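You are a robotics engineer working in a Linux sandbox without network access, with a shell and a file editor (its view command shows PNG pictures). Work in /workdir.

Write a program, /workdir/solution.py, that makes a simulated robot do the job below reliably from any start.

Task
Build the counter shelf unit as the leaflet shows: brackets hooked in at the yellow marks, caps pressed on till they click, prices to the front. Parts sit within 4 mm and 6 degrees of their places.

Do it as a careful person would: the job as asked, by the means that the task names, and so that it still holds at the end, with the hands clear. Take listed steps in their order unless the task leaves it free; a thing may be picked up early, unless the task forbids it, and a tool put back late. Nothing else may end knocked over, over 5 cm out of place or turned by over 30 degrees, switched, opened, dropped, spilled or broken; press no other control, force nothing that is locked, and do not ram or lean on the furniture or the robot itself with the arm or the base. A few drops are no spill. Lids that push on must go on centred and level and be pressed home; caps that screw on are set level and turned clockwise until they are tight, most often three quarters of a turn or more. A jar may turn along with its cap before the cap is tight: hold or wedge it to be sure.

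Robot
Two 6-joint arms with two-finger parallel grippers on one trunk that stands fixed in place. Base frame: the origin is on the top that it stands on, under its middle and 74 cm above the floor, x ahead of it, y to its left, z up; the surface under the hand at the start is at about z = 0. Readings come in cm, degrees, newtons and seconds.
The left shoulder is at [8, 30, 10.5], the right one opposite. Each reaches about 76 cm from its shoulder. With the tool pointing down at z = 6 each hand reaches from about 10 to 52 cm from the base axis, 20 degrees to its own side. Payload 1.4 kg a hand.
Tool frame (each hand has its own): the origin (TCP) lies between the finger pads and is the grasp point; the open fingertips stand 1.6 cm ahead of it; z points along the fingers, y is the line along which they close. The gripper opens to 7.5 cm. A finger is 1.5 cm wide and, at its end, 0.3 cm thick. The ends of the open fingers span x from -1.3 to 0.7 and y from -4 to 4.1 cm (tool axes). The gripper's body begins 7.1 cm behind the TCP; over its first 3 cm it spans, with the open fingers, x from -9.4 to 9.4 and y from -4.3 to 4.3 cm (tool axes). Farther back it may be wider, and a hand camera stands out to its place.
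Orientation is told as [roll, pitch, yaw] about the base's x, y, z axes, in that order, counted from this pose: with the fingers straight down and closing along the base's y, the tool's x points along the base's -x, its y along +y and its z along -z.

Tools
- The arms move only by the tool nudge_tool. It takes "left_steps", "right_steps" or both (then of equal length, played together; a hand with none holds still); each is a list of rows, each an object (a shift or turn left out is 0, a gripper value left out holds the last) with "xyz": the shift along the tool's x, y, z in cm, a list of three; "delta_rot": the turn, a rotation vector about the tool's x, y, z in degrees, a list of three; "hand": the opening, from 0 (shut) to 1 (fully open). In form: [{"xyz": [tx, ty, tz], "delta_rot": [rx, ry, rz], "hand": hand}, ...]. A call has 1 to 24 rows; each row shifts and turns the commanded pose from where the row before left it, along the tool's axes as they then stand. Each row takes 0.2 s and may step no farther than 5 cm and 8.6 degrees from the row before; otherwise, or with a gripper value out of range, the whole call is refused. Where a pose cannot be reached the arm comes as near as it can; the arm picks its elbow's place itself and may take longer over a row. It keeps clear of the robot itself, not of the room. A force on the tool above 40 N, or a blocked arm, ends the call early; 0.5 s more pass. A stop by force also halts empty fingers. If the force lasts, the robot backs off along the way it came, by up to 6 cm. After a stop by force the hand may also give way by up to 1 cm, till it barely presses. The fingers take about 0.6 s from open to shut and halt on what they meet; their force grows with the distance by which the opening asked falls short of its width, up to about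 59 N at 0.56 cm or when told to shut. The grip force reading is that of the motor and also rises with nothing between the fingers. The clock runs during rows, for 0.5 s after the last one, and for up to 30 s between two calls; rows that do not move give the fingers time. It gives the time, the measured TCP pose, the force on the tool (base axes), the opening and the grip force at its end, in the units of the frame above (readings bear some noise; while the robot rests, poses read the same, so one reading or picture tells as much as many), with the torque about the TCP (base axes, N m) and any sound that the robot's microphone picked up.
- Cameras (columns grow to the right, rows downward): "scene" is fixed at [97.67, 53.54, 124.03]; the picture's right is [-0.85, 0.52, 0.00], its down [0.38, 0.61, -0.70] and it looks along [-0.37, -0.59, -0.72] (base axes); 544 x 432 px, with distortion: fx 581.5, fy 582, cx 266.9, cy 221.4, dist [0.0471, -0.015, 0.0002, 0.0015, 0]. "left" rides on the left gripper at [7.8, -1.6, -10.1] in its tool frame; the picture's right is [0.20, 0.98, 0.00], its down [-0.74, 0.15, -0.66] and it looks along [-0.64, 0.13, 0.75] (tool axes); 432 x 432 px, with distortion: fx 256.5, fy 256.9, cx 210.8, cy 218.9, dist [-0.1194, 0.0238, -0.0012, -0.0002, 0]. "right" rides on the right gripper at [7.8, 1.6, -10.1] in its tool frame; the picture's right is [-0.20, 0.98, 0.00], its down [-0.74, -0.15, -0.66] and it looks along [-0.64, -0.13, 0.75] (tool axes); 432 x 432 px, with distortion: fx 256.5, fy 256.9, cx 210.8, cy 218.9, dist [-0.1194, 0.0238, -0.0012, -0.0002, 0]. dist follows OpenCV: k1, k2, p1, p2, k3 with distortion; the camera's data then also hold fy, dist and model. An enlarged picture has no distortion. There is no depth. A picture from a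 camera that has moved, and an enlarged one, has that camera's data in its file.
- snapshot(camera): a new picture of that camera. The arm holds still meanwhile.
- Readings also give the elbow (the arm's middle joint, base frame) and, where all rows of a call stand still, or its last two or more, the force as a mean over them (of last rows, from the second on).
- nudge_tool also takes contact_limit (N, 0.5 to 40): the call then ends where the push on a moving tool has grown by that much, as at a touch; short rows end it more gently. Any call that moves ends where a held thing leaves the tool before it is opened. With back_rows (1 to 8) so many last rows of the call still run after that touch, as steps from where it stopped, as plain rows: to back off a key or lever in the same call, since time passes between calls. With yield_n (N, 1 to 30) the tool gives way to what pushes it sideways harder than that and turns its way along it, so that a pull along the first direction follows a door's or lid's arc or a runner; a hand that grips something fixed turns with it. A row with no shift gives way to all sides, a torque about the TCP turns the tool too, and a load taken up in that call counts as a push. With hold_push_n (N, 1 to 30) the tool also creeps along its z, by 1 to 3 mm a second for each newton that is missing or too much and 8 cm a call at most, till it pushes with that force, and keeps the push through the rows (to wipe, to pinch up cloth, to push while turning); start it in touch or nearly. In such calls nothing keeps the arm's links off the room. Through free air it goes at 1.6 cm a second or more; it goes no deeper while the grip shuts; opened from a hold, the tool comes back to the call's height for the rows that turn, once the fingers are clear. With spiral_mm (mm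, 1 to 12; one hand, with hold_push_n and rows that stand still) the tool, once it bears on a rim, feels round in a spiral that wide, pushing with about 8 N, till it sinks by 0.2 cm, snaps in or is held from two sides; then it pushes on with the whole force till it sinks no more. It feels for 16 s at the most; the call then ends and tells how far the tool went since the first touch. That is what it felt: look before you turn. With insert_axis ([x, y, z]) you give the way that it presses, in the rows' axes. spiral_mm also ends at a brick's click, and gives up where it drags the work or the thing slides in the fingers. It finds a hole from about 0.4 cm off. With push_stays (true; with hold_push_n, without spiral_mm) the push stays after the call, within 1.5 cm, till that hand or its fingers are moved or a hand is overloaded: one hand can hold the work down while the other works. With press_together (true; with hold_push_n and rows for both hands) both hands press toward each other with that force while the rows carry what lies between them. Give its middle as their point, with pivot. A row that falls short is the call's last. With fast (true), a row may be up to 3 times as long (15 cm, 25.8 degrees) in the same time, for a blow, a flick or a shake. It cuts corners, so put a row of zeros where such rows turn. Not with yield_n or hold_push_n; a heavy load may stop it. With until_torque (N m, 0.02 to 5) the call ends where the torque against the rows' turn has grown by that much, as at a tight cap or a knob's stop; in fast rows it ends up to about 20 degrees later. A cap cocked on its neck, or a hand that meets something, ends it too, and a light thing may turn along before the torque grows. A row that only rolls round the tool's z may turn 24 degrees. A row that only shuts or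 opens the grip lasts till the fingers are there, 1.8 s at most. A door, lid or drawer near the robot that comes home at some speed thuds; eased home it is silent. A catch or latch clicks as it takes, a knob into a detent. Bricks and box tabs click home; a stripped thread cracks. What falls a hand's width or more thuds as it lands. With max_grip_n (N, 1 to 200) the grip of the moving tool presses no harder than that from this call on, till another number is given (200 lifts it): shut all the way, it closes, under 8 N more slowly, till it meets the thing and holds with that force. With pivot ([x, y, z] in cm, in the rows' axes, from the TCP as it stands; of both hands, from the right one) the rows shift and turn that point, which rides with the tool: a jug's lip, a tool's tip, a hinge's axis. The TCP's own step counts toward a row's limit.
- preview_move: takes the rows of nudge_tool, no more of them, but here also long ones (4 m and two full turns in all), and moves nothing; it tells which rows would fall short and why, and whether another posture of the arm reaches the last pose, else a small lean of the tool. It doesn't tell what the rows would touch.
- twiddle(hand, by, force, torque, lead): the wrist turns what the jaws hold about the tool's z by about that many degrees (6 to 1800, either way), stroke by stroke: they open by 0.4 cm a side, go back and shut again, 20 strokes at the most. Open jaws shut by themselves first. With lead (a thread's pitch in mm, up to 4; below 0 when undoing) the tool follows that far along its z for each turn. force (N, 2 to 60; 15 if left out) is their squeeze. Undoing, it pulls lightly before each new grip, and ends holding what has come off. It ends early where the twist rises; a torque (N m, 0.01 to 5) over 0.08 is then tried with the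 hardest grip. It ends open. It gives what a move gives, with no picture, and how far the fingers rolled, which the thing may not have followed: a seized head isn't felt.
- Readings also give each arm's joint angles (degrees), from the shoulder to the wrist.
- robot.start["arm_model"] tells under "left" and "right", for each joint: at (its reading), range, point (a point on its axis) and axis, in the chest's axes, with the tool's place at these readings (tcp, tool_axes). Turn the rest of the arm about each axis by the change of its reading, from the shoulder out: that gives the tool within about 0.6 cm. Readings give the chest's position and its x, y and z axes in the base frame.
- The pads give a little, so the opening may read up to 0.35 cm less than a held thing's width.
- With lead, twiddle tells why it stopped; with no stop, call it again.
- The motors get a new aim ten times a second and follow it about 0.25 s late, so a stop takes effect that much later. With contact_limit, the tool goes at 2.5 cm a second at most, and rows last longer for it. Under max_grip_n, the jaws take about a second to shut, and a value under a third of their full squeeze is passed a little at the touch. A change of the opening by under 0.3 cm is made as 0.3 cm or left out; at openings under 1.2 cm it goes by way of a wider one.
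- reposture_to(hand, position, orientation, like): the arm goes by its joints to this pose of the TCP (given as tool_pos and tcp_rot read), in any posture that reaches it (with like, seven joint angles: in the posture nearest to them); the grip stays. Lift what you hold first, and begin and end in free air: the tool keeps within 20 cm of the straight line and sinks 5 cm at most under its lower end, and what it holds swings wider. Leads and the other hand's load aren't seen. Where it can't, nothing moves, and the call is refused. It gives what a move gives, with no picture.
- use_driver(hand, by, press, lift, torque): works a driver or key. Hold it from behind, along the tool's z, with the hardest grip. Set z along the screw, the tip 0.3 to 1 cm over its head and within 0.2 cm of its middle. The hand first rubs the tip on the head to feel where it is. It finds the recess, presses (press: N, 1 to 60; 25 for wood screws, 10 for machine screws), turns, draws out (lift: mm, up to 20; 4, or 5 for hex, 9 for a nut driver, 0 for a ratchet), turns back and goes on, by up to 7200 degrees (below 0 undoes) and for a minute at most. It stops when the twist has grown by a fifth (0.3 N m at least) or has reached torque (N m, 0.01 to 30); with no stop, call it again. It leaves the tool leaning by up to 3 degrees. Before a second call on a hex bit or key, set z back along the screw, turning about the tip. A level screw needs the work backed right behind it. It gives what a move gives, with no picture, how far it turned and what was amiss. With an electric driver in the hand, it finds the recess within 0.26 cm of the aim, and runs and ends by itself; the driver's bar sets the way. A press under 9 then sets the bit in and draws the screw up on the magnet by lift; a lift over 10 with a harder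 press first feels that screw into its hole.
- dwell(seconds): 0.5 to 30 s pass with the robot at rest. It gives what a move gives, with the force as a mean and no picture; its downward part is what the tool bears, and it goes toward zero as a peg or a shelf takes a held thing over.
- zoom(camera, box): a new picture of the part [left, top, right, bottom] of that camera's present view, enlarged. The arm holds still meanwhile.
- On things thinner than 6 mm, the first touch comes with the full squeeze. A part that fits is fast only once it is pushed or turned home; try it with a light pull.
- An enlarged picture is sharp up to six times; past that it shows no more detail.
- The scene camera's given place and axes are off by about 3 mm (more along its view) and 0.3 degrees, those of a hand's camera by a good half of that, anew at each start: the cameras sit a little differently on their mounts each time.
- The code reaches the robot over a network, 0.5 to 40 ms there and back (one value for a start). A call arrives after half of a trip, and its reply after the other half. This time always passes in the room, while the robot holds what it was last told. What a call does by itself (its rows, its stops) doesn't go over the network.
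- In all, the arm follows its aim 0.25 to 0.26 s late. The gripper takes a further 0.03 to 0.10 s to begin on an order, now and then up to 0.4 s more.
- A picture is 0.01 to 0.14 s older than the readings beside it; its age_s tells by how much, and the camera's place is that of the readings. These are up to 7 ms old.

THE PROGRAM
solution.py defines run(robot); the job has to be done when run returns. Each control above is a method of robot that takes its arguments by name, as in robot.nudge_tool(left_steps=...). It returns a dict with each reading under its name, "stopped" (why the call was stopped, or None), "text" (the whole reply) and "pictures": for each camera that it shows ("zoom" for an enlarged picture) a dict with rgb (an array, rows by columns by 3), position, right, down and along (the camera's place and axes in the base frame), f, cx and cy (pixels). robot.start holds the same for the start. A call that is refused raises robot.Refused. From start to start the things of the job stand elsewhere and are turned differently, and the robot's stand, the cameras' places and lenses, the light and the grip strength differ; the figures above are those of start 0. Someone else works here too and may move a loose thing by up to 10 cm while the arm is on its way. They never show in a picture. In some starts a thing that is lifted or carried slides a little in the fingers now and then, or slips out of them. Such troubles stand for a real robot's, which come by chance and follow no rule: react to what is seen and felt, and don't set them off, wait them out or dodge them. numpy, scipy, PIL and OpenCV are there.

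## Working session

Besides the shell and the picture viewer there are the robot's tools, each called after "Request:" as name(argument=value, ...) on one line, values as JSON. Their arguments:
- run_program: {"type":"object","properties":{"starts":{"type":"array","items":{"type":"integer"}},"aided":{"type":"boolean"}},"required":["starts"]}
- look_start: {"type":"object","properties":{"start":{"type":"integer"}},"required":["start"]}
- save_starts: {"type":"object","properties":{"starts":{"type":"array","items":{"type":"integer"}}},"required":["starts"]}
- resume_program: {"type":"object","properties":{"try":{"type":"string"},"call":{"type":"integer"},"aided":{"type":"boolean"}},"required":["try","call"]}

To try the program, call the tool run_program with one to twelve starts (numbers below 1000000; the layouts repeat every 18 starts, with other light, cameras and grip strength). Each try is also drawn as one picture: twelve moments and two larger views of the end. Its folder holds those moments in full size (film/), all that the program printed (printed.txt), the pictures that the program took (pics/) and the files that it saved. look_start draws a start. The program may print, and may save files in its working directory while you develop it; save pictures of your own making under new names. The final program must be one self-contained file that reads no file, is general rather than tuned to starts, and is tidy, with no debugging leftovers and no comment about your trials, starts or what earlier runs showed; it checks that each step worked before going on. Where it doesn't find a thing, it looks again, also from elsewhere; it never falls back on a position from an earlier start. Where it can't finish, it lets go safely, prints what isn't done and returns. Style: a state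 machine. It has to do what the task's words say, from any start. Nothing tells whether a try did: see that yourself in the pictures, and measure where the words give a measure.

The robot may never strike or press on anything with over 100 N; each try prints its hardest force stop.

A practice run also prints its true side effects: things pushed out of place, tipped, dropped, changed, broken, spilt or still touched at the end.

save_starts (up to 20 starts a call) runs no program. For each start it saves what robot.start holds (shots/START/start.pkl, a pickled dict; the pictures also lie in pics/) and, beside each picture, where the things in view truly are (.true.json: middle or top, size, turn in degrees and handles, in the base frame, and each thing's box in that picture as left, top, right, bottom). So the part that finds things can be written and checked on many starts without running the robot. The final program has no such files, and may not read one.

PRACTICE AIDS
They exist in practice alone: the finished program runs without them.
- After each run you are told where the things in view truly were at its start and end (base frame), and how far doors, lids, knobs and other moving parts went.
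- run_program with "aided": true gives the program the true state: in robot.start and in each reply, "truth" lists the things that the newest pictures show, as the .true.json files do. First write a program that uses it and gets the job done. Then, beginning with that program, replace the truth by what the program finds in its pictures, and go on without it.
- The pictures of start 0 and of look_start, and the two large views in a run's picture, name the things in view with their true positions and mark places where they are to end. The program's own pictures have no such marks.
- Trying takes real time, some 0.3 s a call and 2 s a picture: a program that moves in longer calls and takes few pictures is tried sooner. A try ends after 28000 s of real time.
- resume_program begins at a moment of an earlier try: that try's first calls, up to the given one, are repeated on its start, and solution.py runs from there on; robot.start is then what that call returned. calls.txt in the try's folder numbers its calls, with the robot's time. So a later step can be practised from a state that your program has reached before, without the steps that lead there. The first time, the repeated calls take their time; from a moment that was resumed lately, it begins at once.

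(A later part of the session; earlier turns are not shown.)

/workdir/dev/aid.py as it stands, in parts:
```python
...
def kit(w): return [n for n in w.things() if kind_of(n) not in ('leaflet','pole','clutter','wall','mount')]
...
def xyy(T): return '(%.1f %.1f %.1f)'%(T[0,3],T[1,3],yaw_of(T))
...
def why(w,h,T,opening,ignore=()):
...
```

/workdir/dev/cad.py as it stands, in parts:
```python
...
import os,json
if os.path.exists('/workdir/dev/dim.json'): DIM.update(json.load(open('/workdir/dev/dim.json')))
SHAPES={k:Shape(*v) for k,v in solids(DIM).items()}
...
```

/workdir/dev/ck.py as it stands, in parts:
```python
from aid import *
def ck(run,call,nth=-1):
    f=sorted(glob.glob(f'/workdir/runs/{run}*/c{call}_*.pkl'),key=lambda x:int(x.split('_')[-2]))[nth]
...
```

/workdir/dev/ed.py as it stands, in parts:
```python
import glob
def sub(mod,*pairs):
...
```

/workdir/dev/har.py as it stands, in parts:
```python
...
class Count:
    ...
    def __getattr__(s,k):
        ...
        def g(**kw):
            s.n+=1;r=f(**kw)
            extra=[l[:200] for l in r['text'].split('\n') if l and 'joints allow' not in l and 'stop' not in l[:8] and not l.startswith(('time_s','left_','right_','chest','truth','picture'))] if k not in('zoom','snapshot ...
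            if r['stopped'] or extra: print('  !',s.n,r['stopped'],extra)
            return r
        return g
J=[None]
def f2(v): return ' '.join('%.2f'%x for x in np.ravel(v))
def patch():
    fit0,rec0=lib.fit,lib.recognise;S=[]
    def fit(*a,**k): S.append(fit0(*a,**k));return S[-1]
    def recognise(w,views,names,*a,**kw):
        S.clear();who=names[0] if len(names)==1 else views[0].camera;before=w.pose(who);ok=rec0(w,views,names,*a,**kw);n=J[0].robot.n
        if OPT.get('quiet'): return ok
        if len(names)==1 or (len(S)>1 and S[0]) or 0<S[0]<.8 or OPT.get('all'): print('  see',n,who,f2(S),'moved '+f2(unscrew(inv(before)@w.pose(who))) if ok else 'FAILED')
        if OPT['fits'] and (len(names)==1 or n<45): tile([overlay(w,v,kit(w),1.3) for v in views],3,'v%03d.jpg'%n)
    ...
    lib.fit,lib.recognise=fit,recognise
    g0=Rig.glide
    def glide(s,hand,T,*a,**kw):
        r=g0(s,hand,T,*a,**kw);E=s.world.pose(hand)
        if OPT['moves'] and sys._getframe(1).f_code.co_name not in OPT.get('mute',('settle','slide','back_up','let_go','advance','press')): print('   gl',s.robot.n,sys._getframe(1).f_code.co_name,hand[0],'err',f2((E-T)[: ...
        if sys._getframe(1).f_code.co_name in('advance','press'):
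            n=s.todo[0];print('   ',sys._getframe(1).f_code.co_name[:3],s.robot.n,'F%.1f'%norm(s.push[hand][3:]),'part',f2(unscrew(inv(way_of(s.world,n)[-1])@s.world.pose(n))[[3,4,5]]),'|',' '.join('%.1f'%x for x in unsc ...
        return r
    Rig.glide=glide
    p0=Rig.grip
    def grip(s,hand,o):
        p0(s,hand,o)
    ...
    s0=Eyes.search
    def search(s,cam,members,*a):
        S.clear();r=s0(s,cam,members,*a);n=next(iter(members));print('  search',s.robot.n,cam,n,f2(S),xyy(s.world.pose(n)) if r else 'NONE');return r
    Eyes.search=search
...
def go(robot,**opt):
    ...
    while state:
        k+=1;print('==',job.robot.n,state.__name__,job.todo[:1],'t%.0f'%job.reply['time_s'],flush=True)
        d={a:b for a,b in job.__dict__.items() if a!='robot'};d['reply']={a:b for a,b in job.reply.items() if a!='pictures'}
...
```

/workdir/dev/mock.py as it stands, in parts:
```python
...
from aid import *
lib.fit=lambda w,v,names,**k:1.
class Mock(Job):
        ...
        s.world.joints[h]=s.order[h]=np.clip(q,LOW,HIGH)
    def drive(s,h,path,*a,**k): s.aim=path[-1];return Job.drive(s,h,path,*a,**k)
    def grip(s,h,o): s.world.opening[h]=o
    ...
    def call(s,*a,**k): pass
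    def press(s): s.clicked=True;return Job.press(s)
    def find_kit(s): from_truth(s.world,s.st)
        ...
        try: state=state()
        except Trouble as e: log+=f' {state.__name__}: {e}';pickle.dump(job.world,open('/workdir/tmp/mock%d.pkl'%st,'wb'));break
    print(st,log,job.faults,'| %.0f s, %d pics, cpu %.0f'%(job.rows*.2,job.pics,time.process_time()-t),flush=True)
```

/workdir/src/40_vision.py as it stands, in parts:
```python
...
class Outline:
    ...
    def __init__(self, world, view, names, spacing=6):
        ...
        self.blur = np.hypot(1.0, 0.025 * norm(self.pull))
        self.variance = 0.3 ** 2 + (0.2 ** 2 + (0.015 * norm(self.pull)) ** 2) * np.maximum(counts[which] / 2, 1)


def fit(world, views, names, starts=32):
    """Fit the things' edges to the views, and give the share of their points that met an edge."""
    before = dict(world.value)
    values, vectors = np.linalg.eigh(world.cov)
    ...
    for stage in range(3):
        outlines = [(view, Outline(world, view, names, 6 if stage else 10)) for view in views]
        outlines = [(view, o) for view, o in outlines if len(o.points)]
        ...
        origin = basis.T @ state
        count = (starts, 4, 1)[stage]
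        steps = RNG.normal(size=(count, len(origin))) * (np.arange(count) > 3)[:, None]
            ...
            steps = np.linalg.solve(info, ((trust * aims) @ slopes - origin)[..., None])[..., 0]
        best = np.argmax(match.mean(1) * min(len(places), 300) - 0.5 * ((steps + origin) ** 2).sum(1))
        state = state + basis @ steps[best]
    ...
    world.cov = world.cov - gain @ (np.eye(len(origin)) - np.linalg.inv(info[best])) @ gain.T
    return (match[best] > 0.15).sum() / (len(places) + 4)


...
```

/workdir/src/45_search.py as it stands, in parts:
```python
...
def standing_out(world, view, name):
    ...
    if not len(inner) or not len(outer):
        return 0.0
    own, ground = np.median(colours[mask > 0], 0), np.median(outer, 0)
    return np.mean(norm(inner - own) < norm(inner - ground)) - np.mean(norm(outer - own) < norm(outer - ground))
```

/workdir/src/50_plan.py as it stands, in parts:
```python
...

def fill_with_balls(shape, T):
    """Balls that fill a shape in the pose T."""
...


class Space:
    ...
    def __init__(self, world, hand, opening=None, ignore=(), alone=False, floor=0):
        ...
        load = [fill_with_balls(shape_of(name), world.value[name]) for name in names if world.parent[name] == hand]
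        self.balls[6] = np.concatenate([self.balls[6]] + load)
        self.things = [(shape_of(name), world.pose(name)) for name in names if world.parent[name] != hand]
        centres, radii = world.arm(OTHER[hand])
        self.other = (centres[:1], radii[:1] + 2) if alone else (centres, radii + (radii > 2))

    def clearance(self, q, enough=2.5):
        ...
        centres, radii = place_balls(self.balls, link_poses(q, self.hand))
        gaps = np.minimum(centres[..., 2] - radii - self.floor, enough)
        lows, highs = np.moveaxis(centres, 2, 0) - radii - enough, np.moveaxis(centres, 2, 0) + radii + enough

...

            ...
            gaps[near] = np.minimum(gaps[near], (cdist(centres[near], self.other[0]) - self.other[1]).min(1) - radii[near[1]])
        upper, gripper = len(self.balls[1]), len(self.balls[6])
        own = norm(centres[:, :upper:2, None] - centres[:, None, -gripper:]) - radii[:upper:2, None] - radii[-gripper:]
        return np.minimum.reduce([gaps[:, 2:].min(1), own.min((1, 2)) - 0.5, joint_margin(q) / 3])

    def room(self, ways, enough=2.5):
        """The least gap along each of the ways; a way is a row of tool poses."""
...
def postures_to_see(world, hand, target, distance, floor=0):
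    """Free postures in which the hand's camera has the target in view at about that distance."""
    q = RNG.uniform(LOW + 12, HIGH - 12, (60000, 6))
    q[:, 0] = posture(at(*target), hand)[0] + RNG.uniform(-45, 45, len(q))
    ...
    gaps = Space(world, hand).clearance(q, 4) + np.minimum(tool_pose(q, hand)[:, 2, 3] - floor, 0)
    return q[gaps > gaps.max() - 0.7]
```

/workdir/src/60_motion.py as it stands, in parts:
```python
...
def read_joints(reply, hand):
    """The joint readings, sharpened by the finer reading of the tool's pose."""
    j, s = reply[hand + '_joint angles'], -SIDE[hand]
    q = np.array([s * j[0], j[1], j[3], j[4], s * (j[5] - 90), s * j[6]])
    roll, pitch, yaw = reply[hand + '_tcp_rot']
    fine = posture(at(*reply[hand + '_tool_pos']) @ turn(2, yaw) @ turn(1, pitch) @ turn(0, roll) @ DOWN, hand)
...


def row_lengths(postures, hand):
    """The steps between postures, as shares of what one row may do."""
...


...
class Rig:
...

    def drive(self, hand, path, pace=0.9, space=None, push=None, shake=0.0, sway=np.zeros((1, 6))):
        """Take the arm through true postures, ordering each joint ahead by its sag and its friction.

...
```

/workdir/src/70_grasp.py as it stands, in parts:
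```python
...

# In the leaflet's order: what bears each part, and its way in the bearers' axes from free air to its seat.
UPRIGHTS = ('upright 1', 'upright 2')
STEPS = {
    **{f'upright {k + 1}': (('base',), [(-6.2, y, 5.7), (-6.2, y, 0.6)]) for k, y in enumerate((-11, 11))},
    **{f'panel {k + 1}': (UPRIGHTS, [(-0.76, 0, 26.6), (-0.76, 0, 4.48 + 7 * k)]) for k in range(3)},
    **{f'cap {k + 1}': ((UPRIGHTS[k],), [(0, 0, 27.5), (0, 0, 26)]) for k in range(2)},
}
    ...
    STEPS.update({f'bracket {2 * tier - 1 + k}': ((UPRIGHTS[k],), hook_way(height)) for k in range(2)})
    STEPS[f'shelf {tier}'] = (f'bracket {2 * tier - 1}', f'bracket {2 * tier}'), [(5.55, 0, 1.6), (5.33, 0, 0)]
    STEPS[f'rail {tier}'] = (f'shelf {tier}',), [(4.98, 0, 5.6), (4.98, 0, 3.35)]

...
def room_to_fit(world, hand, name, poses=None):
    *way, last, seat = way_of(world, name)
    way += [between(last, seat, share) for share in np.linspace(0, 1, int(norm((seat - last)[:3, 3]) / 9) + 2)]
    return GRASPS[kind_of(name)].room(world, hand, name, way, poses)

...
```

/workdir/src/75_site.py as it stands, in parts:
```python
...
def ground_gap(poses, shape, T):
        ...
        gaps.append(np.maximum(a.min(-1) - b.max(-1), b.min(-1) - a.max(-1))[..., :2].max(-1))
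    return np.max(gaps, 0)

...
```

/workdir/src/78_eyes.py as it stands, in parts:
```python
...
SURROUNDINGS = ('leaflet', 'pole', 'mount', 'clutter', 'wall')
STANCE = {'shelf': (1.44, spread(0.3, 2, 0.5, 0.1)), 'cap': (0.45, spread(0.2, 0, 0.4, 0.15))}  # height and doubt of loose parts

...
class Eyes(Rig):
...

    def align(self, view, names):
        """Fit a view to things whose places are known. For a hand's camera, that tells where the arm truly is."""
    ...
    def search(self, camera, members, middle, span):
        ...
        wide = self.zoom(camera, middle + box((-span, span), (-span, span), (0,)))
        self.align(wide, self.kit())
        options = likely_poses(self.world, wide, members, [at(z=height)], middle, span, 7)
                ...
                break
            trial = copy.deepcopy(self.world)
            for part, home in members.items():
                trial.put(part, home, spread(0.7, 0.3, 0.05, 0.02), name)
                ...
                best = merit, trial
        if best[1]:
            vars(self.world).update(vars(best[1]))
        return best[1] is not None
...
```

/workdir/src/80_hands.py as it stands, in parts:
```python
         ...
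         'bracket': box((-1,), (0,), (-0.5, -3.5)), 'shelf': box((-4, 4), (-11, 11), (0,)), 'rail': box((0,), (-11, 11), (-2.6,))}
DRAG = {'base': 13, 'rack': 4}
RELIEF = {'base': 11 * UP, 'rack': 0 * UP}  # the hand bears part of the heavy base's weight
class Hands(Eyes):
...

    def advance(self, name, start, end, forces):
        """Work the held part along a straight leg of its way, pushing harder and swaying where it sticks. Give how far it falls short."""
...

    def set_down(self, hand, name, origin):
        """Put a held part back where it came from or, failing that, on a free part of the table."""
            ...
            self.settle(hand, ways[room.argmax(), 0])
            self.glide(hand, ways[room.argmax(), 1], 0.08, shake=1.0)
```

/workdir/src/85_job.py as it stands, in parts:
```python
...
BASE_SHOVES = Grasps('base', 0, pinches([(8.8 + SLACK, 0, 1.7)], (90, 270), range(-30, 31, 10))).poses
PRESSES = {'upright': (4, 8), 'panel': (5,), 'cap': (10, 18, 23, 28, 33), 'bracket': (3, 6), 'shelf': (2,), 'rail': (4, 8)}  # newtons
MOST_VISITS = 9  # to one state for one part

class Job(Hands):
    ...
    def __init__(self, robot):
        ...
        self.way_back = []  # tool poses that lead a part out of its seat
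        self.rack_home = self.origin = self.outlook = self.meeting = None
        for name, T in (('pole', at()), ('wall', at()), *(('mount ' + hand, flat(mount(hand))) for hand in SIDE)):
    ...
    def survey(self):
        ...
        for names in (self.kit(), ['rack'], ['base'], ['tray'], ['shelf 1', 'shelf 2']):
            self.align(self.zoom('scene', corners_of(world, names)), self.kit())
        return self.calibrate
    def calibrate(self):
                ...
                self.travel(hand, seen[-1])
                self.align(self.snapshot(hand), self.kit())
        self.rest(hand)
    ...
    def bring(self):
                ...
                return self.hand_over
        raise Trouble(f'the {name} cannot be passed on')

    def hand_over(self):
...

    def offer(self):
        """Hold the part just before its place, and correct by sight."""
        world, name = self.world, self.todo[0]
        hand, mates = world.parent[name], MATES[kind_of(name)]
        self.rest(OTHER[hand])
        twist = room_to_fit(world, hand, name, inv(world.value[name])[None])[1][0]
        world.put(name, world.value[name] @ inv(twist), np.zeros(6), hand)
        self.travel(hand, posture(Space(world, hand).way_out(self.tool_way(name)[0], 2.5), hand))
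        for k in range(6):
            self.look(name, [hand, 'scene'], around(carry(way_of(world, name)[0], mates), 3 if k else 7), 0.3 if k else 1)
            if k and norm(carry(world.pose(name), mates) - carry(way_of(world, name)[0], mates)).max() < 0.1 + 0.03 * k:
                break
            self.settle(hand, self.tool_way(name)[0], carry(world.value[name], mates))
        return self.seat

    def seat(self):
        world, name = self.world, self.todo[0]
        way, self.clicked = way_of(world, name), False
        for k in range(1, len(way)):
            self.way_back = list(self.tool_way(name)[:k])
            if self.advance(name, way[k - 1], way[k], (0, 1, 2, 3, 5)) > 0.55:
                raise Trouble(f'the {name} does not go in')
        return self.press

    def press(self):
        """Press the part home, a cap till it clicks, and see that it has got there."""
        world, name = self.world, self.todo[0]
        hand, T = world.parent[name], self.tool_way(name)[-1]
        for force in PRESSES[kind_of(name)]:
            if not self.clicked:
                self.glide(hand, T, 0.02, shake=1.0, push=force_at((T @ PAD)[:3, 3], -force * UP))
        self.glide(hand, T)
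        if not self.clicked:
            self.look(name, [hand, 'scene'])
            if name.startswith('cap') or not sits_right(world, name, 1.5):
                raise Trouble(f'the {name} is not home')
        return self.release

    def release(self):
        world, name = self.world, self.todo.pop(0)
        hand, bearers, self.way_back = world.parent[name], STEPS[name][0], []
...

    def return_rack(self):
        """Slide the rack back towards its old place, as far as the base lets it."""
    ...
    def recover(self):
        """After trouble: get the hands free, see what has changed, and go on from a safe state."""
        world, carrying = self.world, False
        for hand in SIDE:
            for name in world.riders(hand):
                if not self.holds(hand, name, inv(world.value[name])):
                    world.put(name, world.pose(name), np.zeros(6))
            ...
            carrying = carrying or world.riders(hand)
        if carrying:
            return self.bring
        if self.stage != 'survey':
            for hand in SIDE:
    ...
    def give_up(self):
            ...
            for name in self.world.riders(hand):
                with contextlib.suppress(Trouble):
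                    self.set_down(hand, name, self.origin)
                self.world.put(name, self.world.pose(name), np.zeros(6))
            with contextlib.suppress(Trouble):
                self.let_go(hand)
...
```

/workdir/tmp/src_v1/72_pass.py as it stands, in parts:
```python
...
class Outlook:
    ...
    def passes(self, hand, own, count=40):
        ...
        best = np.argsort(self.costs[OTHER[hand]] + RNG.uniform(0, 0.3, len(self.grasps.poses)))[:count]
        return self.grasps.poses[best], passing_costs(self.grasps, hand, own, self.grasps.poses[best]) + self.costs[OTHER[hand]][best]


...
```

View /workdir/tmp/a.png

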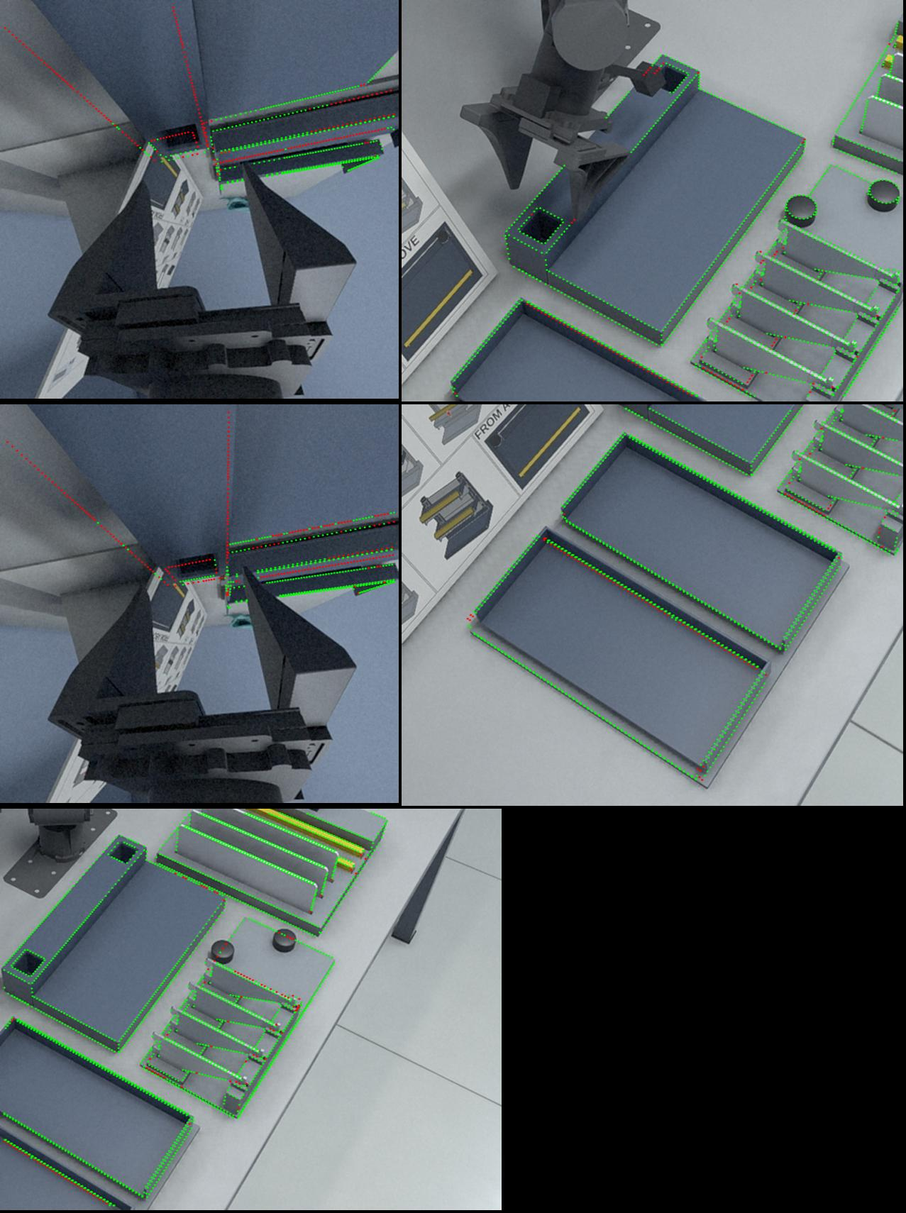

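```bash
cd /workdir && cp -r src src_v1 && cat > /tmp/e1.py <<'E'
import sys;sys.path.insert(0,'/workdir/dev')
from ed import sub
sub('40',
"""        self.variance = 0.3 ** 2 + (0.2 ** 2 + (0.015 * norm(self.pull)) ** 2) * np.maximum(counts[which] / 2, 1)
""","""        self.variance = 0.3 ** 2 + (0.2 ** 2 + (0.015 * norm(self.pull)) ** 2) * np.maximum(counts[which] / 2, 1)
        self.say = np.zeros(len(rows))  # the few points on a long thing's ends count nearly as much as those on its sides
        for number in set(self.owner):
            normals = self.normals[self.owner == number]
            self.say[self.owner == number] = (normals @ inv(normals.T @ normals + (12 + 0.05 * len(normals)) * np.eye(2)) * normals).sum(1)
""",
('def fit(world','    before = dict'),'''def fit(world, views, names, others=()):
    """Fit the edges of some things, and of others round them, to the views. Give both groups' shares of edges met."""
''',
"Outline(world, view, names, 6 if stage else 10)","Outline(world, view, [*names, *others], 6 if stage else 10)",
"""            return 0.0
        slopes, blur, variance = (np.concatenate([getattr(o, key) for _, o in outlines]) for key in ('slopes', 'blur', 'variance'))
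""","""            return np.zeros(2)
        slopes, blur, variance, say, owner = (np.concatenate([getattr(o, key) for _, o in outlines])
                                              for key in ('slopes', 'blur', 'variance', 'say', 'owner'))
        say = say[:, None] * np.c_[owner < len(names), owner >= len(names)]
        say /= say.sum(0) + 0.02
""",
"count = (starts, 4, 1)[stage]","count = (32, 4, 1)[stage]",
"np.argmax(match.mean(1) * min(len(places), 300) -","np.argmax(match @ say.sum(1) * min(len(places), 200) -",
('    return (match[best] > 0.15)',None),'''    return (match[best] > 0.15) @ say


def recognise(world, views, names, others=(), doubt=lambda: None, guesses=((),), need=0.7):
    """Fit under one guess after the other, till the edges are met. A later guess must do clearly better to be taken."""
    before, best, record = (world.value, world.cov), None, 0.0
    for guess in guesses:
        world.value, world.cov = dict(before[0]), before[1].copy()
        doubt(*guess)
        own, rest = fit(world, views, names, others)
        if own >= need and own + rest > record + 0.05:
            best, record = (world.value, world.cov), own + rest
            if own > 0.88 and not 0 < rest < 0.8:
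                break
    world.value, world.cov = best or before
    return best is not None
''')
sub('50',
"""        self.balls[6] = np.concatenate([self.balls[6]] + load)
""","""        self.balls[6] = np.concatenate([self.balls[6]] + load)
        self.corners = np.concatenate([np.full(len(balls), CORNERS.get(link, 0)) for link, balls in self.balls.items()])
""",
"""        gaps = np.minimum(centres[..., 2] - radii - self.floor, enough)
""","""        upper, gripper = len(self.balls[1]), len(self.balls[6])
        own = norm(centres[:, :upper:2, None] - centres[:, None, -gripper:]) - radii[:upper:2, None] - radii[-gripper:]
        radii = radii + self.corners
        gaps = np.minimum(centres[..., 2] - radii - self.floor, enough)
""",
"""        upper, gripper = len(self.balls[1]), len(self.balls[6])
        own = norm(centres[:, :upper:2, None] - centres[:, None, -gripper:]) - radii[:upper:2, None] - radii[-gripper:]
        return np""","        return np",
"def fill_with_balls","CORNERS = {1: 1.4, 2: 0.8, 3: 0.3}  # how far the links' corners stand out of their balls\n\n\ndef fill_with_balls",
"return q[gaps > gaps.max() - 0.7]","return q[gaps > min(gaps.max() - 0.7, 3)]",
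"(60000, 6)","(100000, 6)","[:150]]","[:400]]")
sub('60',
('    roll, pitch, yaw = reply','def row_lengths'),'''    places = tool_pose(q + np.r_[np.zeros((1, 6)), np.eye(6)], hand)[:, :3, 3]
    slopes = places[1:] - places[0]
    return q + slopes @ np.linalg.solve(slopes.T @ slopes + 0.1 * np.eye(3), reply[hand + '_tool_pos'] - places[0])


''',"of the tool's pose.","of the tool's place.",
('    def drive(self','    def glide'),'''    def follow(self, hand, rows, pushes, shake):
        """Take the arm through true postures, one a row, each with its push (torque about the origin, force).

        Each joint is ordered ahead by its sag, its friction and its load; shaking keeps it from sticking.
        """
        world, last, orders = self.world, self.world.joints[hand], []
        for q, push in zip(rows, pushes):
            poses = link_poses(q, hand)
            aim = 2 * q - world.true_joints(hand, q)
            aim += q - world.true_joints(hand, aim)
            friction = FRICTION + LOAD_FRICTION * np.abs(weight_torques(poses))
            for name in world.riders(hand):
                push = push + force_at(carry(poses[6] @ world.value[name], shape_of(name).middle), WEIGHTS[kind_of(name)] * UP)
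            strain = COMPLIANCE * np.degrees(push @ joint_twists(poses))
            rest = aim + self.sag[hand] + strain / max(np.abs(strain).max() / MOST_STRAIN, 1)
            orders.append(rest + friction * (np.tanh((aim - last) / 0.04) + shake * SHAKE * (-1) ** len(orders)))
            last = aim
        self.push[hand] = pushes[-1]
        self.play(hand, orders + [orders[-1], rest])
        return last - world.joints[hand]

    def drive(self, hand, path, pace=0.9, space=None, push=np.zeros(6), shake=0.0):
        """Take the arm along a path of true postures, slowly where the space is tight, building up a push on the way."""
        path = [self.true_joints(hand), *path]
        fine = np.concatenate([np.linspace(a, b, int(np.abs(b - a).max()) + 2) for a, b in zip(path, path[1:])])
        if space:
            pace = pace * (space.clearance(fine[1:], 4) / 4).clip(0.2)
        count = np.r_[0, np.cumsum(row_lengths(fine, hand) / pace + 1e-9)]
        times = np.linspace(0, count[-1], int(count[-1]) + 2)[1:]
        rows = np.stack([np.interp(times, count, column) for column in fine.T], 1)
        lacking = np.maximum(1 - np.arange(1, len(rows) + 1) / min(len(rows), 4), 0)
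        return self.follow(hand, rows, push - np.outer(lacking, push - self.push[hand]), shake)

''')
sub('70',
"its way in the bearers' axes from free air to its seat.","its way in the bearers' axes: in free air, just entered, seated.",
"[(-6.2, y, 5.7), (-6.2, y, 0.6)]","[(-6.2, y, 5.7), (-6.2, y, 3.2), (-6.2, y, 0.6)]",
"[(-0.76, 0, 26.6), (-0.76","[(-0.76, 0, 26.6), (-0.76, 0, 24.4), (-0.76",
"[(0, 0, 27.5), (0, 0, 26)]","[(0, 0, 27.5), (0, 0, 26.15), (0, 0, 26)]",
"[(5.55, 0, 1.6), (5.33, 0, 0)]","[(5.55, 0, 1.6), (5.35, 0, 0.1), (5.33, 0, 0)]",
"""    *way, last, seat = way_of(world, name)
    way += [between(last, seat, share) for share in np.linspace(0, 1, int(norm((seat - last)[:3, 3]) / 9) + 2)]
""","""    start, entered, seat = way_of(world, name)
    way = [start] + [between(seat, entered, share) for share in np.arange(0, 1, 8 / norm((seat - entered)[:3, 3]))]
""")
sub('72',
"""        return self.grasps.poses[best], passing_costs(self.grasps, hand, own, self.grasps.poses[best]) + self.costs[OTHER[hand]][best]
""","""        turns = self.grasps.turns[:2]
        others = np.concatenate(turns[:, None] @ self.grasps.poses[best])
        return others, passing_costs(self.grasps, hand, own, others) + np.tile(self.costs[OTHER[hand]][best], len(turns))
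""")
sub('78',
('    def align(self','    def search'),'''    def doubt_arm(self, hand, size):
        self.world.loosen(hand + ' error', size * JOINT_ERROR_SPREAD)
        self.world.loosen(hand + ' play', 2 * size * PLAY)

    def align(self, view):
        """Fit a view to the kit. For a hand's camera, that tells where the arm truly is."""
        hand = view.camera.split()[0]
        if self.kit() and hand in SIDE:
            recognise(self.world, [view], self.kit(), (), self.doubt_arm, [(hand, size) for size in (0, 0.3, 1)], 0.75)
        elif self.kit():
            recognise(self.world, [view], self.kit())

    def look(self, name, cameras, points=None, size=1.0):
        """Measure a thing anew, with those around it. It may have slid on its seat, or slid or swung between the pads."""
        world, holder = self.world, self.world.parent[name]
        points = around(corners_of(world, [name]), 1.5) if points is None else points
        views = [self.zoom(camera, points) for camera in cameras]
        others = [other for other in self.kit() if other != name]
        for other in others:
            world.loosen(other, spread(0.03, 0.05, 0.015, 0.01))

        def doubt(own, arms, swing=0):
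            for hand in SIDE.keys() & cameras:
                self.doubt_arm(hand, arms)
            if holder in SIDE:
                world.value[name] = PAD @ turn(1, swing) @ inv(PAD) @ world.value[name]
                world.loosen(name, own * np.array([0.5, 2, 0.5, 0.2, 0.02, 0.2]), world.pose(holder) @ PAD)
            else:
                world.loosen(name, own * spread(0.3, 0.5, 0.15, 0.12 if self.lies_loose(name) else 0.03))

        swings = [(3, 0, sign * swing) for swing in range(12, 97, 12) for sign in (-1, 1) if holder in SIDE]
        if not any(recognise(world, views, [name], others, doubt, guesses) for guesses in ([(size, 0), (3.5, 0), (size, 0.3)], swings)):
            raise Trouble(f'the {name} is not where it was thought to be')

    def watch(self, hand, points, way):
        """Bring a hand's camera to where it adds most to the other cameras' sight of some points, clear of the other tool's way."""
        trial, busy = copy.deepcopy(self.world), OTHER[hand]
        options = postures_to_see(trial, hand, points.mean(0), 30)
        gaps = np.full(len(options), 3.0)

        def suppose(arm, q):
            trial.joints[arm] = 2 * q - trial.true_joints(arm, q)

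        def sight(camera):
            T, lens = trial.pose(camera + ' camera'), self.lens[camera]
            rays = unit(points - T[:3, 3])
            seen = ~trial.hidden(T[:3, 3], points) & lens.shows(lens.pixels(carry(inv(T), points)), 20)
            return seen[:, None, None] * (np.eye(3) - rays[:, :, None] * rays[:, None])

        def haze(q):
            suppose(hand, q)
            return np.trace(inv(known + sight(hand)).sum(0))

        for T in way[::-1]:
            suppose(busy, posture(T, busy))
            gaps = np.minimum(gaps, Space(trial, hand).clearance(options, 3))
        known = 0.15 * np.eye(3) + 0.5 * (sight('scene') + sight(busy))
        self.travel(hand, min(options[gaps >= gaps.max()][:100], key=haze))

''',
"self.align(wide, self.kit())","self.align(wide)",
('            trial = copy.deepcopy(self.world)\n            for part','        if best[1]:\n'),'''            close = self.zoom(camera, around(np.concatenate([carry(T @ home, shape_of(part).bounds) for part, home in members.items()]), 2))
            for shift in [(0, 0)] + [(-1, 0), (1, 0), (0, -1), (0, 1)] * name.startswith('shelf'):  # their board's rim lies close by
                trial = copy.deepcopy(self.world)
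                for part, home in members.items():
                    trial.put(part, home, spread(0.7, 0.3, 0.05, 0.02), name)
                trial.put(name, T @ at(*shift), doubt * (1 if self.kit() else 2.5))
                share = fit(trial, [close], members)[0]
                merit = share + score / 5 + (standing_out(trial, close, name) if name in STEPS else 0)
                apart = all(norm((trial.pose(name) - trial.pose(other))[:3, 3]) > 2 for other in self.kit() if kind_of(other) == kind_of(name))
                if apart and share > (0.6 if name == 'leaflet' else 0.7) and merit > best[0]:
                    best = merit, trial
''',"spread(0.3, 2, 0.5, 0.1))","spread(0.3, 2, 0.25, 0.1))")
sub('80',
"DRAG = {","""EFFORTS = ((0, 0), (0.4, 0.2), (0.6, 0.35), (0.7, 0.5), (1.5, 0.3), (3, 0.3))  # newtons of push, and width of feeling round
GRIP_TORQUE = 10  # N cm that the pads bear before a part swings between them
DRAG = {""",
('    def advance(self','    def set_down'),'''    def misses(self, name, goal):
        """How far each of a part's mating points is from where it would be at the goal."""
        mates = MATES[kind_of(name)]
        return carry(goal, mates) - carry(self.world.pose(name), mates)

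    def feel(self, name, goal, direction, force, width):
        """Push the held part on while it circles round the goal, outward and back in, so that it finds a gap or comes unstuck."""
        hand, hold = self.world.parent[name], inv(self.world.value[name])
        mates = carry(goal, MATES[kind_of(name)])
        middle, k = mates.mean(0), np.arange(1, 21)
        sides = np.c_[np.cos(0.9 * k), np.sin(0.9 * k)] @ [goal[:3, 1], np.cross(direction, goal[:3, 1])] * np.sin(k * np.pi / 20)[:, None]
        twists = 2.5 * width * norm(sides) * np.sin(1.45 * k)
        poses = [at(*middle) @ screw(np.r_[twist * direction, width * side]) @ at(*-middle) @ goal @ hold for twist, side in zip(twists, sides)]
        self.follow(hand, posture(np.array(poses), hand), [force_at(middle, force * (direction + 0.5 * side)) for side in sides], 0.5)

    def advance(self, name, start, end):
        """Work the held part along a straight leg of its way, with more effort where it sticks."""
        world = self.world
        hand, hold = world.parent[name], inv(world.value[name])
        length, direction, level = norm((end - start)[:3, 3]), unit((end - start)[:3, 3]), 0
        levers = np.cross(carry(inv(hold @ PAD), MATES[kind_of(name)]), direction @ (end @ hold)[:3, :3])[:, 1]

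        def short():
            return (self.misses(name, end) @ direction).max()

        for _ in range(40):
            before = short()
            if before < 0.2 + 0.06 * level or level == len(EFFORTS):
                break
            stride = 0.15 if level else np.clip(length - before - 1, 0.45, 3)
            goal = at(*-direction * max(before - stride, 0)) @ end
            if level:
                force, width = EFFORTS[level]
                self.feel(name, goal, direction, min(force, GRIP_TORQUE / max(np.abs(levers).max(), 1)), width)
            else:
                self.glide(hand, goal @ hold, 0.08, shake=1.0)
            level = level + 1 if before - short() < max(0.7 * min(stride, before) - 0.15, 0.15 + 0.1 * bool(level)) else 0

''',
"            self.glide(hand, ways[room.argmax(), 1], 0.08, shake=1.0)\n","            self.advance(name, *ways[room.argmax()] @ world.value[name])\n        world.put(name, world.pose(name), spread(1, 1, 0.1, 0.1))\n        self.let_go(hand)\n")
sub('85',
"'panel': (5,)","'panel': (2,)",
"MOST_VISITS","GUIDED = ('upright', 'panel')  # once entered, these slide home by their own weight\nCAMERAS = ('left', 'right', 'scene')\nMOST_VISITS" ) if False else None
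sub('85',
"'panel': (5,)","'panel': (2,)",
"MOST_VISITS = 9","GUIDED = ('upright', 'panel')  # once entered, these slide home by their own weight\nCAMERAS = ('left', 'right', 'scene')\nMOST_VISITS = 9",
"corners_of(world, names)), self.kit())","corners_of(world, names)))",
"self.align(self.snapshot(hand), self.kit())","self.align(self.snapshot(hand))",
"""        raise Trouble(f'the {name} cannot be passed on')
""","""        self.set_down(hand, name, self.origin)
        return self.pick
""",
('    def offer(self','    def return_rack'),'''    def offer(self):
        """Hold the part just before its place, with the other hand's camera looking on, and correct by sight."""
        world, name = self.world, self.todo[0]
        hand, mates = world.parent[name], MATES[kind_of(name)]
        self.rest(OTHER[hand])
        twist = room_to_fit(world, hand, name, inv(world.value[name])[None])[1][0]
        world.put(name, world.value[name] @ inv(twist), np.zeros(6), hand)
        self.travel(hand, posture(Space(world, hand).way_out(self.tool_way(name)[0], 2.5), hand))
        self.watch(OTHER[hand], around(carry(way_of(world, name)[0], mates), 0.7), self.tool_way(name))
        for bearer in {'base', *STEPS[name][0]}:
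            world.loosen(bearer, spread(0.1, 0.3, 0.06, 0.02))
        for k in range(6):
            self.look(name, CAMERAS, around(carry(way_of(world, name)[0], mates), 4 if k else 7), 0.3 if k else 1)
            if k and norm(self.misses(name, way_of(world, name)[0])).max() < 0.12 + 0.04 * k:
                break
            if room_to_fit(world, hand, name, inv(world.value[name])[None])[0] < -0.15:
                raise Trouble(f'the {name} has shifted in the hand')
            self.settle(hand, self.tool_way(name)[0], carry(world.value[name], mates))
        return self.enter

    def enter(self):
        """Work the part into the mouth of its seat, and see that it is in."""
        world, name = self.world, self.todo[0]
        self.way_back, self.clicked = [self.tool_way(name)[0]], False
        self.advance(name, *way_of(world, name)[:2])
        self.look(name, CAMERAS, around(carry(world.pose(name), MATES[kind_of(name)]), 4), 0.5)
        if norm(self.misses(name, way_of(world, name)[1])).max() > 0.6 and not self.clicked:
            raise Trouble(f'the {name} does not go in')
        self.way_back.append(self.tool_way(name)[1])
        return self.seat

    def seat(self):
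        """Take the part to its seat and press it home, a cap till it clicks."""
        world, name = self.world, self.todo[0]
        hand, T = world.parent[name], self.tool_way(name)[-1]
        if kind_of(name) in GUIDED:
            self.stage = 'release'
        if not name.startswith('cap'):
            self.advance(name, *way_of(world, name)[1:])
        if norm((world.pose(hand) - T)[:3, 3]) < 1.5:
            for force in PRESSES[kind_of(name)]:
                if not self.clicked:
                    self.glide(hand, T, 0.02, shake=1.0, push=force_at((T @ PAD)[:3, 3], -force * UP))
            self.glide(hand, T)
        if not self.clicked and self.stage != 'release':
            self.look(name, CAMERAS)
            if name.startswith('cap') or not sits_right(world, name, 1.5):
                raise Trouble(f'the {name} is not home')
        return self.release

    def release(self):
        world, name = self.world, self.todo[0]
        hand, bearers = world.parent[name], STEPS[name][0]
        parent = bearers[0] if len(bearers) == 1 else 'base'
        self.stage, self.way_back = 'inspect', []
        self.spots = [inv(world.pose(parent)) @ T for T in (way_of(world, name)[-1], world.pose(name))]
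        world.put(name, self.spots[1], np.zeros(6), parent)
        self.let_go(hand)
        return self.inspect

    def inspect(self):
        """See whether the part sits right, now that it is let go."""
        world, name = self.world, self.todo[0]
        for spot in self.spots:
            with contextlib.suppress(Trouble):
                world.put(name, spot, spread(1, 1, 0.1, 0.2), world.parent[name])
                self.look(name, CAMERAS)
                break
        else:
            raise Trouble(f'the {name} is not on its seat')
        if not sits_right(world, name):
            return self.retake
        self.todo.pop(0)
        self.visits.clear()
        self.stage = 'pick' if self.todo else 'return_rack'
        return getattr(self, self.stage)

    def retake(self):
        """Take hold again of a part that is not quite home."""
        world, name = self.world, self.todo[0]
        grasps, way = GRASPS[kind_of(name)], [world.pose(name), way_of(world, name)[-1]]
        rooms = {hand: grasps.room(world, hand, name, way) for hand in SIDE}
        _, hand, k = min((cost, hand, k) for hand in SIDE for k, cost in enumerate(cramp(rooms[hand][0]) + grasps.flaw))
        grasp = rooms[hand][1][k] @ grasps.poses[k]
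        self.rest(OTHER[hand])
        self.reach(hand, name, grasp)
        self.take_hold(hand, name, grasp)
        world.put(name, inv(world.pose(hand)) @ world.pose(name), np.zeros(6), hand)
        self.stage, self.way_back = 'pick', list(self.tool_way(name)[:2])
        return self.seat

''',
"""        if carrying:
            return self.bring
""","""        if carrying:
            return self.bring
""",
"""        world, carrying = self.world, False
""","""        world, carrying = self.world, False
        if self.stage == 'release' or self.clicked and self.way_back:
            return self.release
""",
"""        self.rack_home = self""","""        self.spots = []  # where on its bearer a part that was let go may be
        self.rack_home = self""",
"""                with contextlib.suppress(Trouble):
                    self.set_down(hand, name, self.origin)
                self.world.put(name, self.world.pose(name), np.zeros(6))
""","""                with contextlib.suppress(Trouble):
                    self.set_down(hand, name, self.origin)
""")
sub('dev/har.py',
"def fit(*a,**k): S.append(fit0(*a,**k));return S[-1]","def fit(*a,**k): S.append(fit0(*a,**k));return S[-1]\n    fs=lambda:' '.join('%.0f/%.0f'%tuple(100*x) if x[1] else '%.0f'%(100*x[0]) for x in S)",
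"(len(S)>1 and S[0]) or 0<S[0]<.8 or OPT.get('all'): print('  see',n,who,f2(S),","S and ((len(S)>1 and S[0][0]) or 0<S[0][0]<.8) or OPT.get('all'): print('  see',n,who,fs(),",
"S.clear();who=","S.clear();w0=copy.deepcopy(w);who=",
"        if OPT.get('quiet'): return ok\n","        if OPT.get('quiet') or not S: return ok\n",
"cam,n,f2(S),","cam,n,fs()[:60],",
"        if sys._getframe(1).f_code.co_name in('advance','press'):\n            n=s.todo[0];print('   ',sys._getframe(1).f_code.co_name[:3],","        if sys._getframe(1).f_code.co_name in('advance','seat'): show(s,sys._getframe(1).f_code.co_name[:3])\n        return r\n    f0=Hands.feel\n    def feel(s,n,g,d,F,W): f0(s,n,g,d,F,W);show(s,'w%.2f'%W)\n    Hands.feel=feel\n    def show(s,lab):\n            n=s.todo[0];print('   ',lab,",
"[:3]))\n        return r\n    Rig.glide","[:3]))\n    Rig.glide",
"'advance','press'))","'advance','seat'))",
"    p0=Rig.grip\n","""    l0=Eyes.look
    def look(s,name,cameras,points=None,size=1.):
        n=s.robot.n;w=copy.deepcopy(s.world);w.cov=w.cov.astype(np.float32);t=time.process_time()
        try: l0(s,name,cameras,points,size)
        finally: pickle.dump(dict(w=w,name=name,cameras=cameras,size=size,n=n,truth=[s.robot.truth.pop(k,None) for k in range(n+1,s.robot.n+1)],state=sys._getframe(1).f_code.co_name,cpu=time.process_time()-t),open('l%04d.pkl'%n,'wb'))
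    Eyes.look=look
    p0=Rig.grip
""",
"s.n+=1;r=f(**kw)\n","s.n+=1;r=f(**kw)\n            if k=='zoom': s.truth[s.n]=r.get('truth')\n",
"'t%.0f'%job.reply['time_s']","'t%.0f cpu%.0f'%(job.reply['time_s'],time.process_time())")
sub('dev/mock.py',"lambda w,v,names,**k:1.","lambda *a,**k:np.ones(2)",
"    def drive(s,h,path,*a,**k): s.aim=path[-1];return Job.drive(s,h,path,*a,**k)","    def follow(s,h,path,*a,**k): s.aim=path[-1];return Job.follow(s,h,path,*a,**k)",
"def press(s): s.clicked=True;return Job.press(s)","def seat(s): s.clicked=True;return Job.seat(s)")
E
python /tmp/e1.py && cd dev && (python mock.py 0 3 > /tmp/m1 2>&1 & python mock.py 1 9 >/tmp/m2 2>&1; wait; cat /tmp/m1 /tmp/m2)
```

```text
Traceback (most recent call last):
  File "/workdir/dev/mock.py", line 27, in <module>
    try: state=state()
               ~~~~~^^
  File "/workdir/src/85_job.py", line 123, in pick
    self.stage, self.outlook, options = 'pick', Outlook(world, name), []
                                                ~~~~~~~^^^^^^^^^^^^^
  File "/workdir/src/72_pass.py", line 27, in __init__
    self.costs = {hand: cramp(room_to_fit(world, hand, name)[0]) + self.grasps.flaw for hand in SIDE}
                              ~~~~~~~~~~~^^^^^^^^^^^^^^^^^^^
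  File "/workdir/src/70_grasp.py", line 93, in room_to_fit
    start, entered, seat = way_of(world, name)
    ^^^^^^^^^^^^^^^^^^^^
ValueError: not enough values to unpack (expected 3, got 2)
1 CCMMB u1 u2 p1 p2 p3 c1 c2 offer: the left arm has no clear way [] | 431 s, 129 pics, cpu 56
9 CCMMBB u1 offer: the right arm has no clear way [] | 166 s, 35 pics, cpu 17
```

```bash
cd /workdir && python - <<'E'
import sys;sys.path.insert(0,'/workdir/dev')
from ed import sub
sub('70',"[(4.98, 0, 5.6), (4.98, 0, 3.35)]","[(4.98, 0, 5.6), (4.98, 0, 3.7), (4.98, 0, 3.35)]")
sub('dev/mock.py',"log+=f' {state.__name__}: {e}'","log+=f' {[(f.name,f.lineno) for f in traceback.extract_tb(sys.exc_info()[2])][1:]}: {e}'")
E
cd dev; cat > t12.py <<'E'
from ck import *
for st,n in((1,'cap 2'),(9,'upright 1')):
    w=pickle.load(open('/workdir/tmp/mock%d.pkl'%st,'rb'));h=w.parent[n];print(st,h,xyy(w.pose('base')))
    for a in SIDE: print(a,why(w,a,w.pose(a),w.opening[a],['mount '+a]),Space(w,a).clearance(w.joints[a]),Space(w,a).clearance(REST[a]))
    for T in way_of(w,n)@inv(w.value[n]): print(why(w,h,T,w.opening[h],['mount '+h]))
    T=Space(w,h).way_out((way_of(w,n)@inv(w.value[n]))[0],2.5);print(why(w,h,T,w.opening[h],['mount '+h]),Space(w,h).clearance(posture(T,h)))
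E
python t12.py
```

```text
1 right (20.0 -0.0 -0.0)
right (array([ 76.,  14.,  49.,  73., -10., -10.]), 15, [(3.13, 'upright 2', (6, (-0.2, -0.8, 1.6))), (4.52, 'panel 3', (6, (0.8, 0.8, 0.6)))]) [2.5] [2.5]
left (array([ 40., -20.,  80.,  60.,   0.,   0.]), 28, [(13.03, 'cap 2', (1, (0.0, -1.0, 26.4))), (14.42, 'wall', (2, (-6.5, 0.0, 1.5)))]) [2.5] [2.5]
(array([ 76.,   9.,  62.,  64., -10., -10.]), 24, [(0.67, 'upright 2', (6, (0.8, -0.8, 0.6))), (2.02, 'panel 3', (6, (0.8, 0.8, 0.6)))])
(array([ 76.,   7.,  68.,  60., -10., -10.]), 28, [(-0.28, 'upright 2', (6, (0.8, -0.8, 0.6))), (0.67, 'panel 3', (6, (0.8, 0.8, 0.6)))])
(array([ 76.,   7.,  69.,  60., -10., -10.]), 28, [(-0.28, 'upright 2', (6, (0.8, -0.8, 0.6))), (0.52, 'panel 3', (6, (0.8, 0.8, 0.6)))])
(array([ 76.,  14.,  49.,  73., -10., -10.]), 15, [(3.13, 'upright 2', (6, (0.8, -0.8, 0.6))), (4.52, 'panel 3', (6, (0.8, 0.8, 0.6)))]) [2.5]
9 left (18.0 0.0 0.0)
right (array([-15., -20.,  80.,  60.,  -0.,  -0.]), 28, [(2.25, 'leaflet', (1, (0.0, 0.0, 0.0))), (12.63, 'wall', (2, (-6.5, 0.0, 1.5)))]) [2.5] [2.5]
left (array([-77., -16., 122.,   5.,  12.,   4.]), 53, [(3.14, 'base', (6, (12.1, -0.0, 5.1))), (7.39, 'mount right', (6, (12.0, 0.0, 5.3)))]) [2.5] [2.5]
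(array([-77., -16., 127.,  -1.,  12.,   4.]), 48, [(0.64, 'base', (6, (12.0, 0.0, 5.3))), (6.15, 'pole', (6, (8.4, -1.7, -10.9)))])
(array([-77., -15., 132.,  -7.,  12.,   4.]), 43, [(-1.86, 'base', (6, (12.1, -0.0, 5.1))), (5.22, 'pole', (6, (8.4, -1.7, -10.9)))])
(array([-77., -13., 137., -14.,  12.,   4.]), 38, [(-3.2, 'base', (6, (12.0, 0.0, 5.3))), (5.07, 'pole', (6, (8.4, -1.7, -10.9)))])
(array([-77., -16., 122.,   5.,  12.,   4.]), 53, [(3.14, 'base', (6, (12.0, 0.0, 5.3))), (7.39, 'mount right', (6, (12.0, 0.0, 5.3)))]) [2.5]
```

```bash
cd /workdir/dev; cat > t12.py <<'E'
from ck import *
import lib
for st,n in((1,'cap 2'),(9,'upright 1')):
    w=pickle.load(open('/workdir/tmp/mock%d.pkl'%st,'rb'));h=w.parent[n];o=OTHER[h]
    j=Job(type('R',(),{'start':pickle.load(open(f'/workdir/shots/{st}/start.pkl','rb'))}));j.world=w
    P=around(carry(way_of(w,n)[0],MATES[kind_of(n)]),.7)
    def tr(hand,q): s=Space(w,hand);print(q.round(),s.clearance(q),(tool_pose(q,hand)@HAND_CAMERA[hand])[:3,3]-P.mean(0),s.route(w.joints[hand],q) is not None)
    j.travel=tr
    for k in range(4): t=time.time();print(len(postures_to_see(w,o,P.mean(0),30)),end=' ');j.watch(o,P,j.tool_way(n));print(time.time()-t)
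E
python t12.py
```

```text
6 [ -84.  -56.  121.   64.  -50. -101.] [1.64] [-8.19  0.76  3.4 ] True
0.802065372467041
2 [-106.  -35.  113.   73.  -15.   82.] [1.55] [1.57 3.95 3.93] False
4.298661947250366
6 [-124.  -58.  125.   57.  -37.   92.] [2.5] [1.44 8.25 7.68] True
3.533867835998535
4 [-112.  -37.  115.   71.  -22.   77.] [2.5] [0.58 4.82 4.34] False
4.491741180419922
6 [126. -15. 125.  73.  40. -45.] [1.39] [-3.77 -5.04 20.4 ] False
4.41974949836731
1 [ 45.  -2. 121.  60. -24. -12.] [2.3] [ 2.29 -8.17 10.61] True
0.47078418731689453
2 [128. -18. 156.  40.  31. -71.] [-0.15] [-1.42 -3.69  8.37] False
4.5095391273498535
4 [ 44.  -7. 117.  75. -21. -48.] [2.21] [  7.16 -13.7   12.89] True
0.5456762313842773
```

```bash
cd /workdir && python - <<'E'
import sys;sys.path.insert(0,'/workdir/dev')
from ed import sub
sub('50',('    q = RNG.uniform(LOW + 12',None),'''    count = 30000
    cameras = random_turns(count)
    seen = unit(RNG.uniform((-0.4, -0.5, 1), (0.4, -0.1, 1), (count, 3))) * RNG.uniform(0.7, 1.2, (count, 1)) * distance
    cameras[:, :3, 3] = target - np.einsum('nij,nj->ni', cameras[:, :3, :3], seen)
    q = posture(cameras @ inv(HAND_CAMERA[hand]), hand)
    q = q[np.argsort(-np.minimum(joint_margin(q), 100 - np.abs(q[:, 0])).clip(None, 12))[:300]]
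    gaps = Space(world, hand).clearance(q, 4) + np.minimum(tool_pose(q, hand)[:, 2, 3] - floor, 0)
    return q[gaps > min(gaps.max() - 0.7, 3)]
''')
sub('00','def axes_pose','''def random_turns(count):
    poses = np.tile(np.eye(4), (count, 1, 1))
    poses[:, :3, :3] = Rotation.from_quat(RNG.normal(size=(count, 4))).as_matrix()
    return poses


def axes_pose''')
sub('72',"""    poses = np.tile(np.eye(4), (count, 1, 1))
    poses[:, :3, :3] = Rotation.from_quat(RNG.normal(size=(count, 4))).as_matrix()
    middles = RNG""","    poses, middles = random_turns(count), RNG")
E
cd dev; sed -i 's/for k in range(4): t=/for k in range(2): t=/' t12.py; cat >> t12.py <<'E'
for st in (0,3,9):
    w=world(st)
    for h in SIDE: w.joints[h]=REST[h]
    for h in SIDE:
        t=corners_of(w, ['rack'] + ['base'] * (h == 'right')).mean(0);q=postures_to_see(w,h,t,42);print(st,h,len(q),q.min(0).round(),q.max(0).round(),Space(w,h).clearance(q,4).min())
E
python t12.py
```

```text
5 [-109.  -41.   89.   84.  -33.   77.] [0.65] [ 4.35 13.77 15.54] True
0.46596765518188477
2 [-86. -38.  79.  86. -19. -55.] [0.55] [-15.54  10.89  11.11] True
0.9454741477966309
4 [ -5. -33. 142.  71. -51.  41.] [2.5] [-0.09 -8.57 20.22] True
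0.1853923797607422
7 [ 19.   6. 121.  72. -41.  60.] [2.5] [10.64  0.45 18.22] True
0.16198205947875977
0 right 157 [ -80.  -55.   80.   30.  -74. -106.] [ 88.  18. 153.  77.  77. 106.] 3.057914168790556
0 left 127 [ -88.  -62.   55.  -39.  -66. -105.] [ 15.  43. 163.  76.  69. 105.] 3.0308574214011124
3 right 12 [ -68.  -39.  108.   65.  -39. -108.] [ 85. -21. 130.  78.  38. 106.] 3.4508734953301
3 left 106 [ -87.  -62.   70.  -28.  -48. -106.] [ -7.  32. 157.  76.  68. 103.] 3.0283673277726297
9 right 27 [ -31.  -46.   74.   24.  -63. -104.] [ 86.  14. 156.  76.  53.  99.] 3.0456517538333774
9 left 87 [ -88.  -59.   70.   23.  -57. -106.] [ 30.  17. 156.  76.  76. 104.] 3.0484429784713694
```

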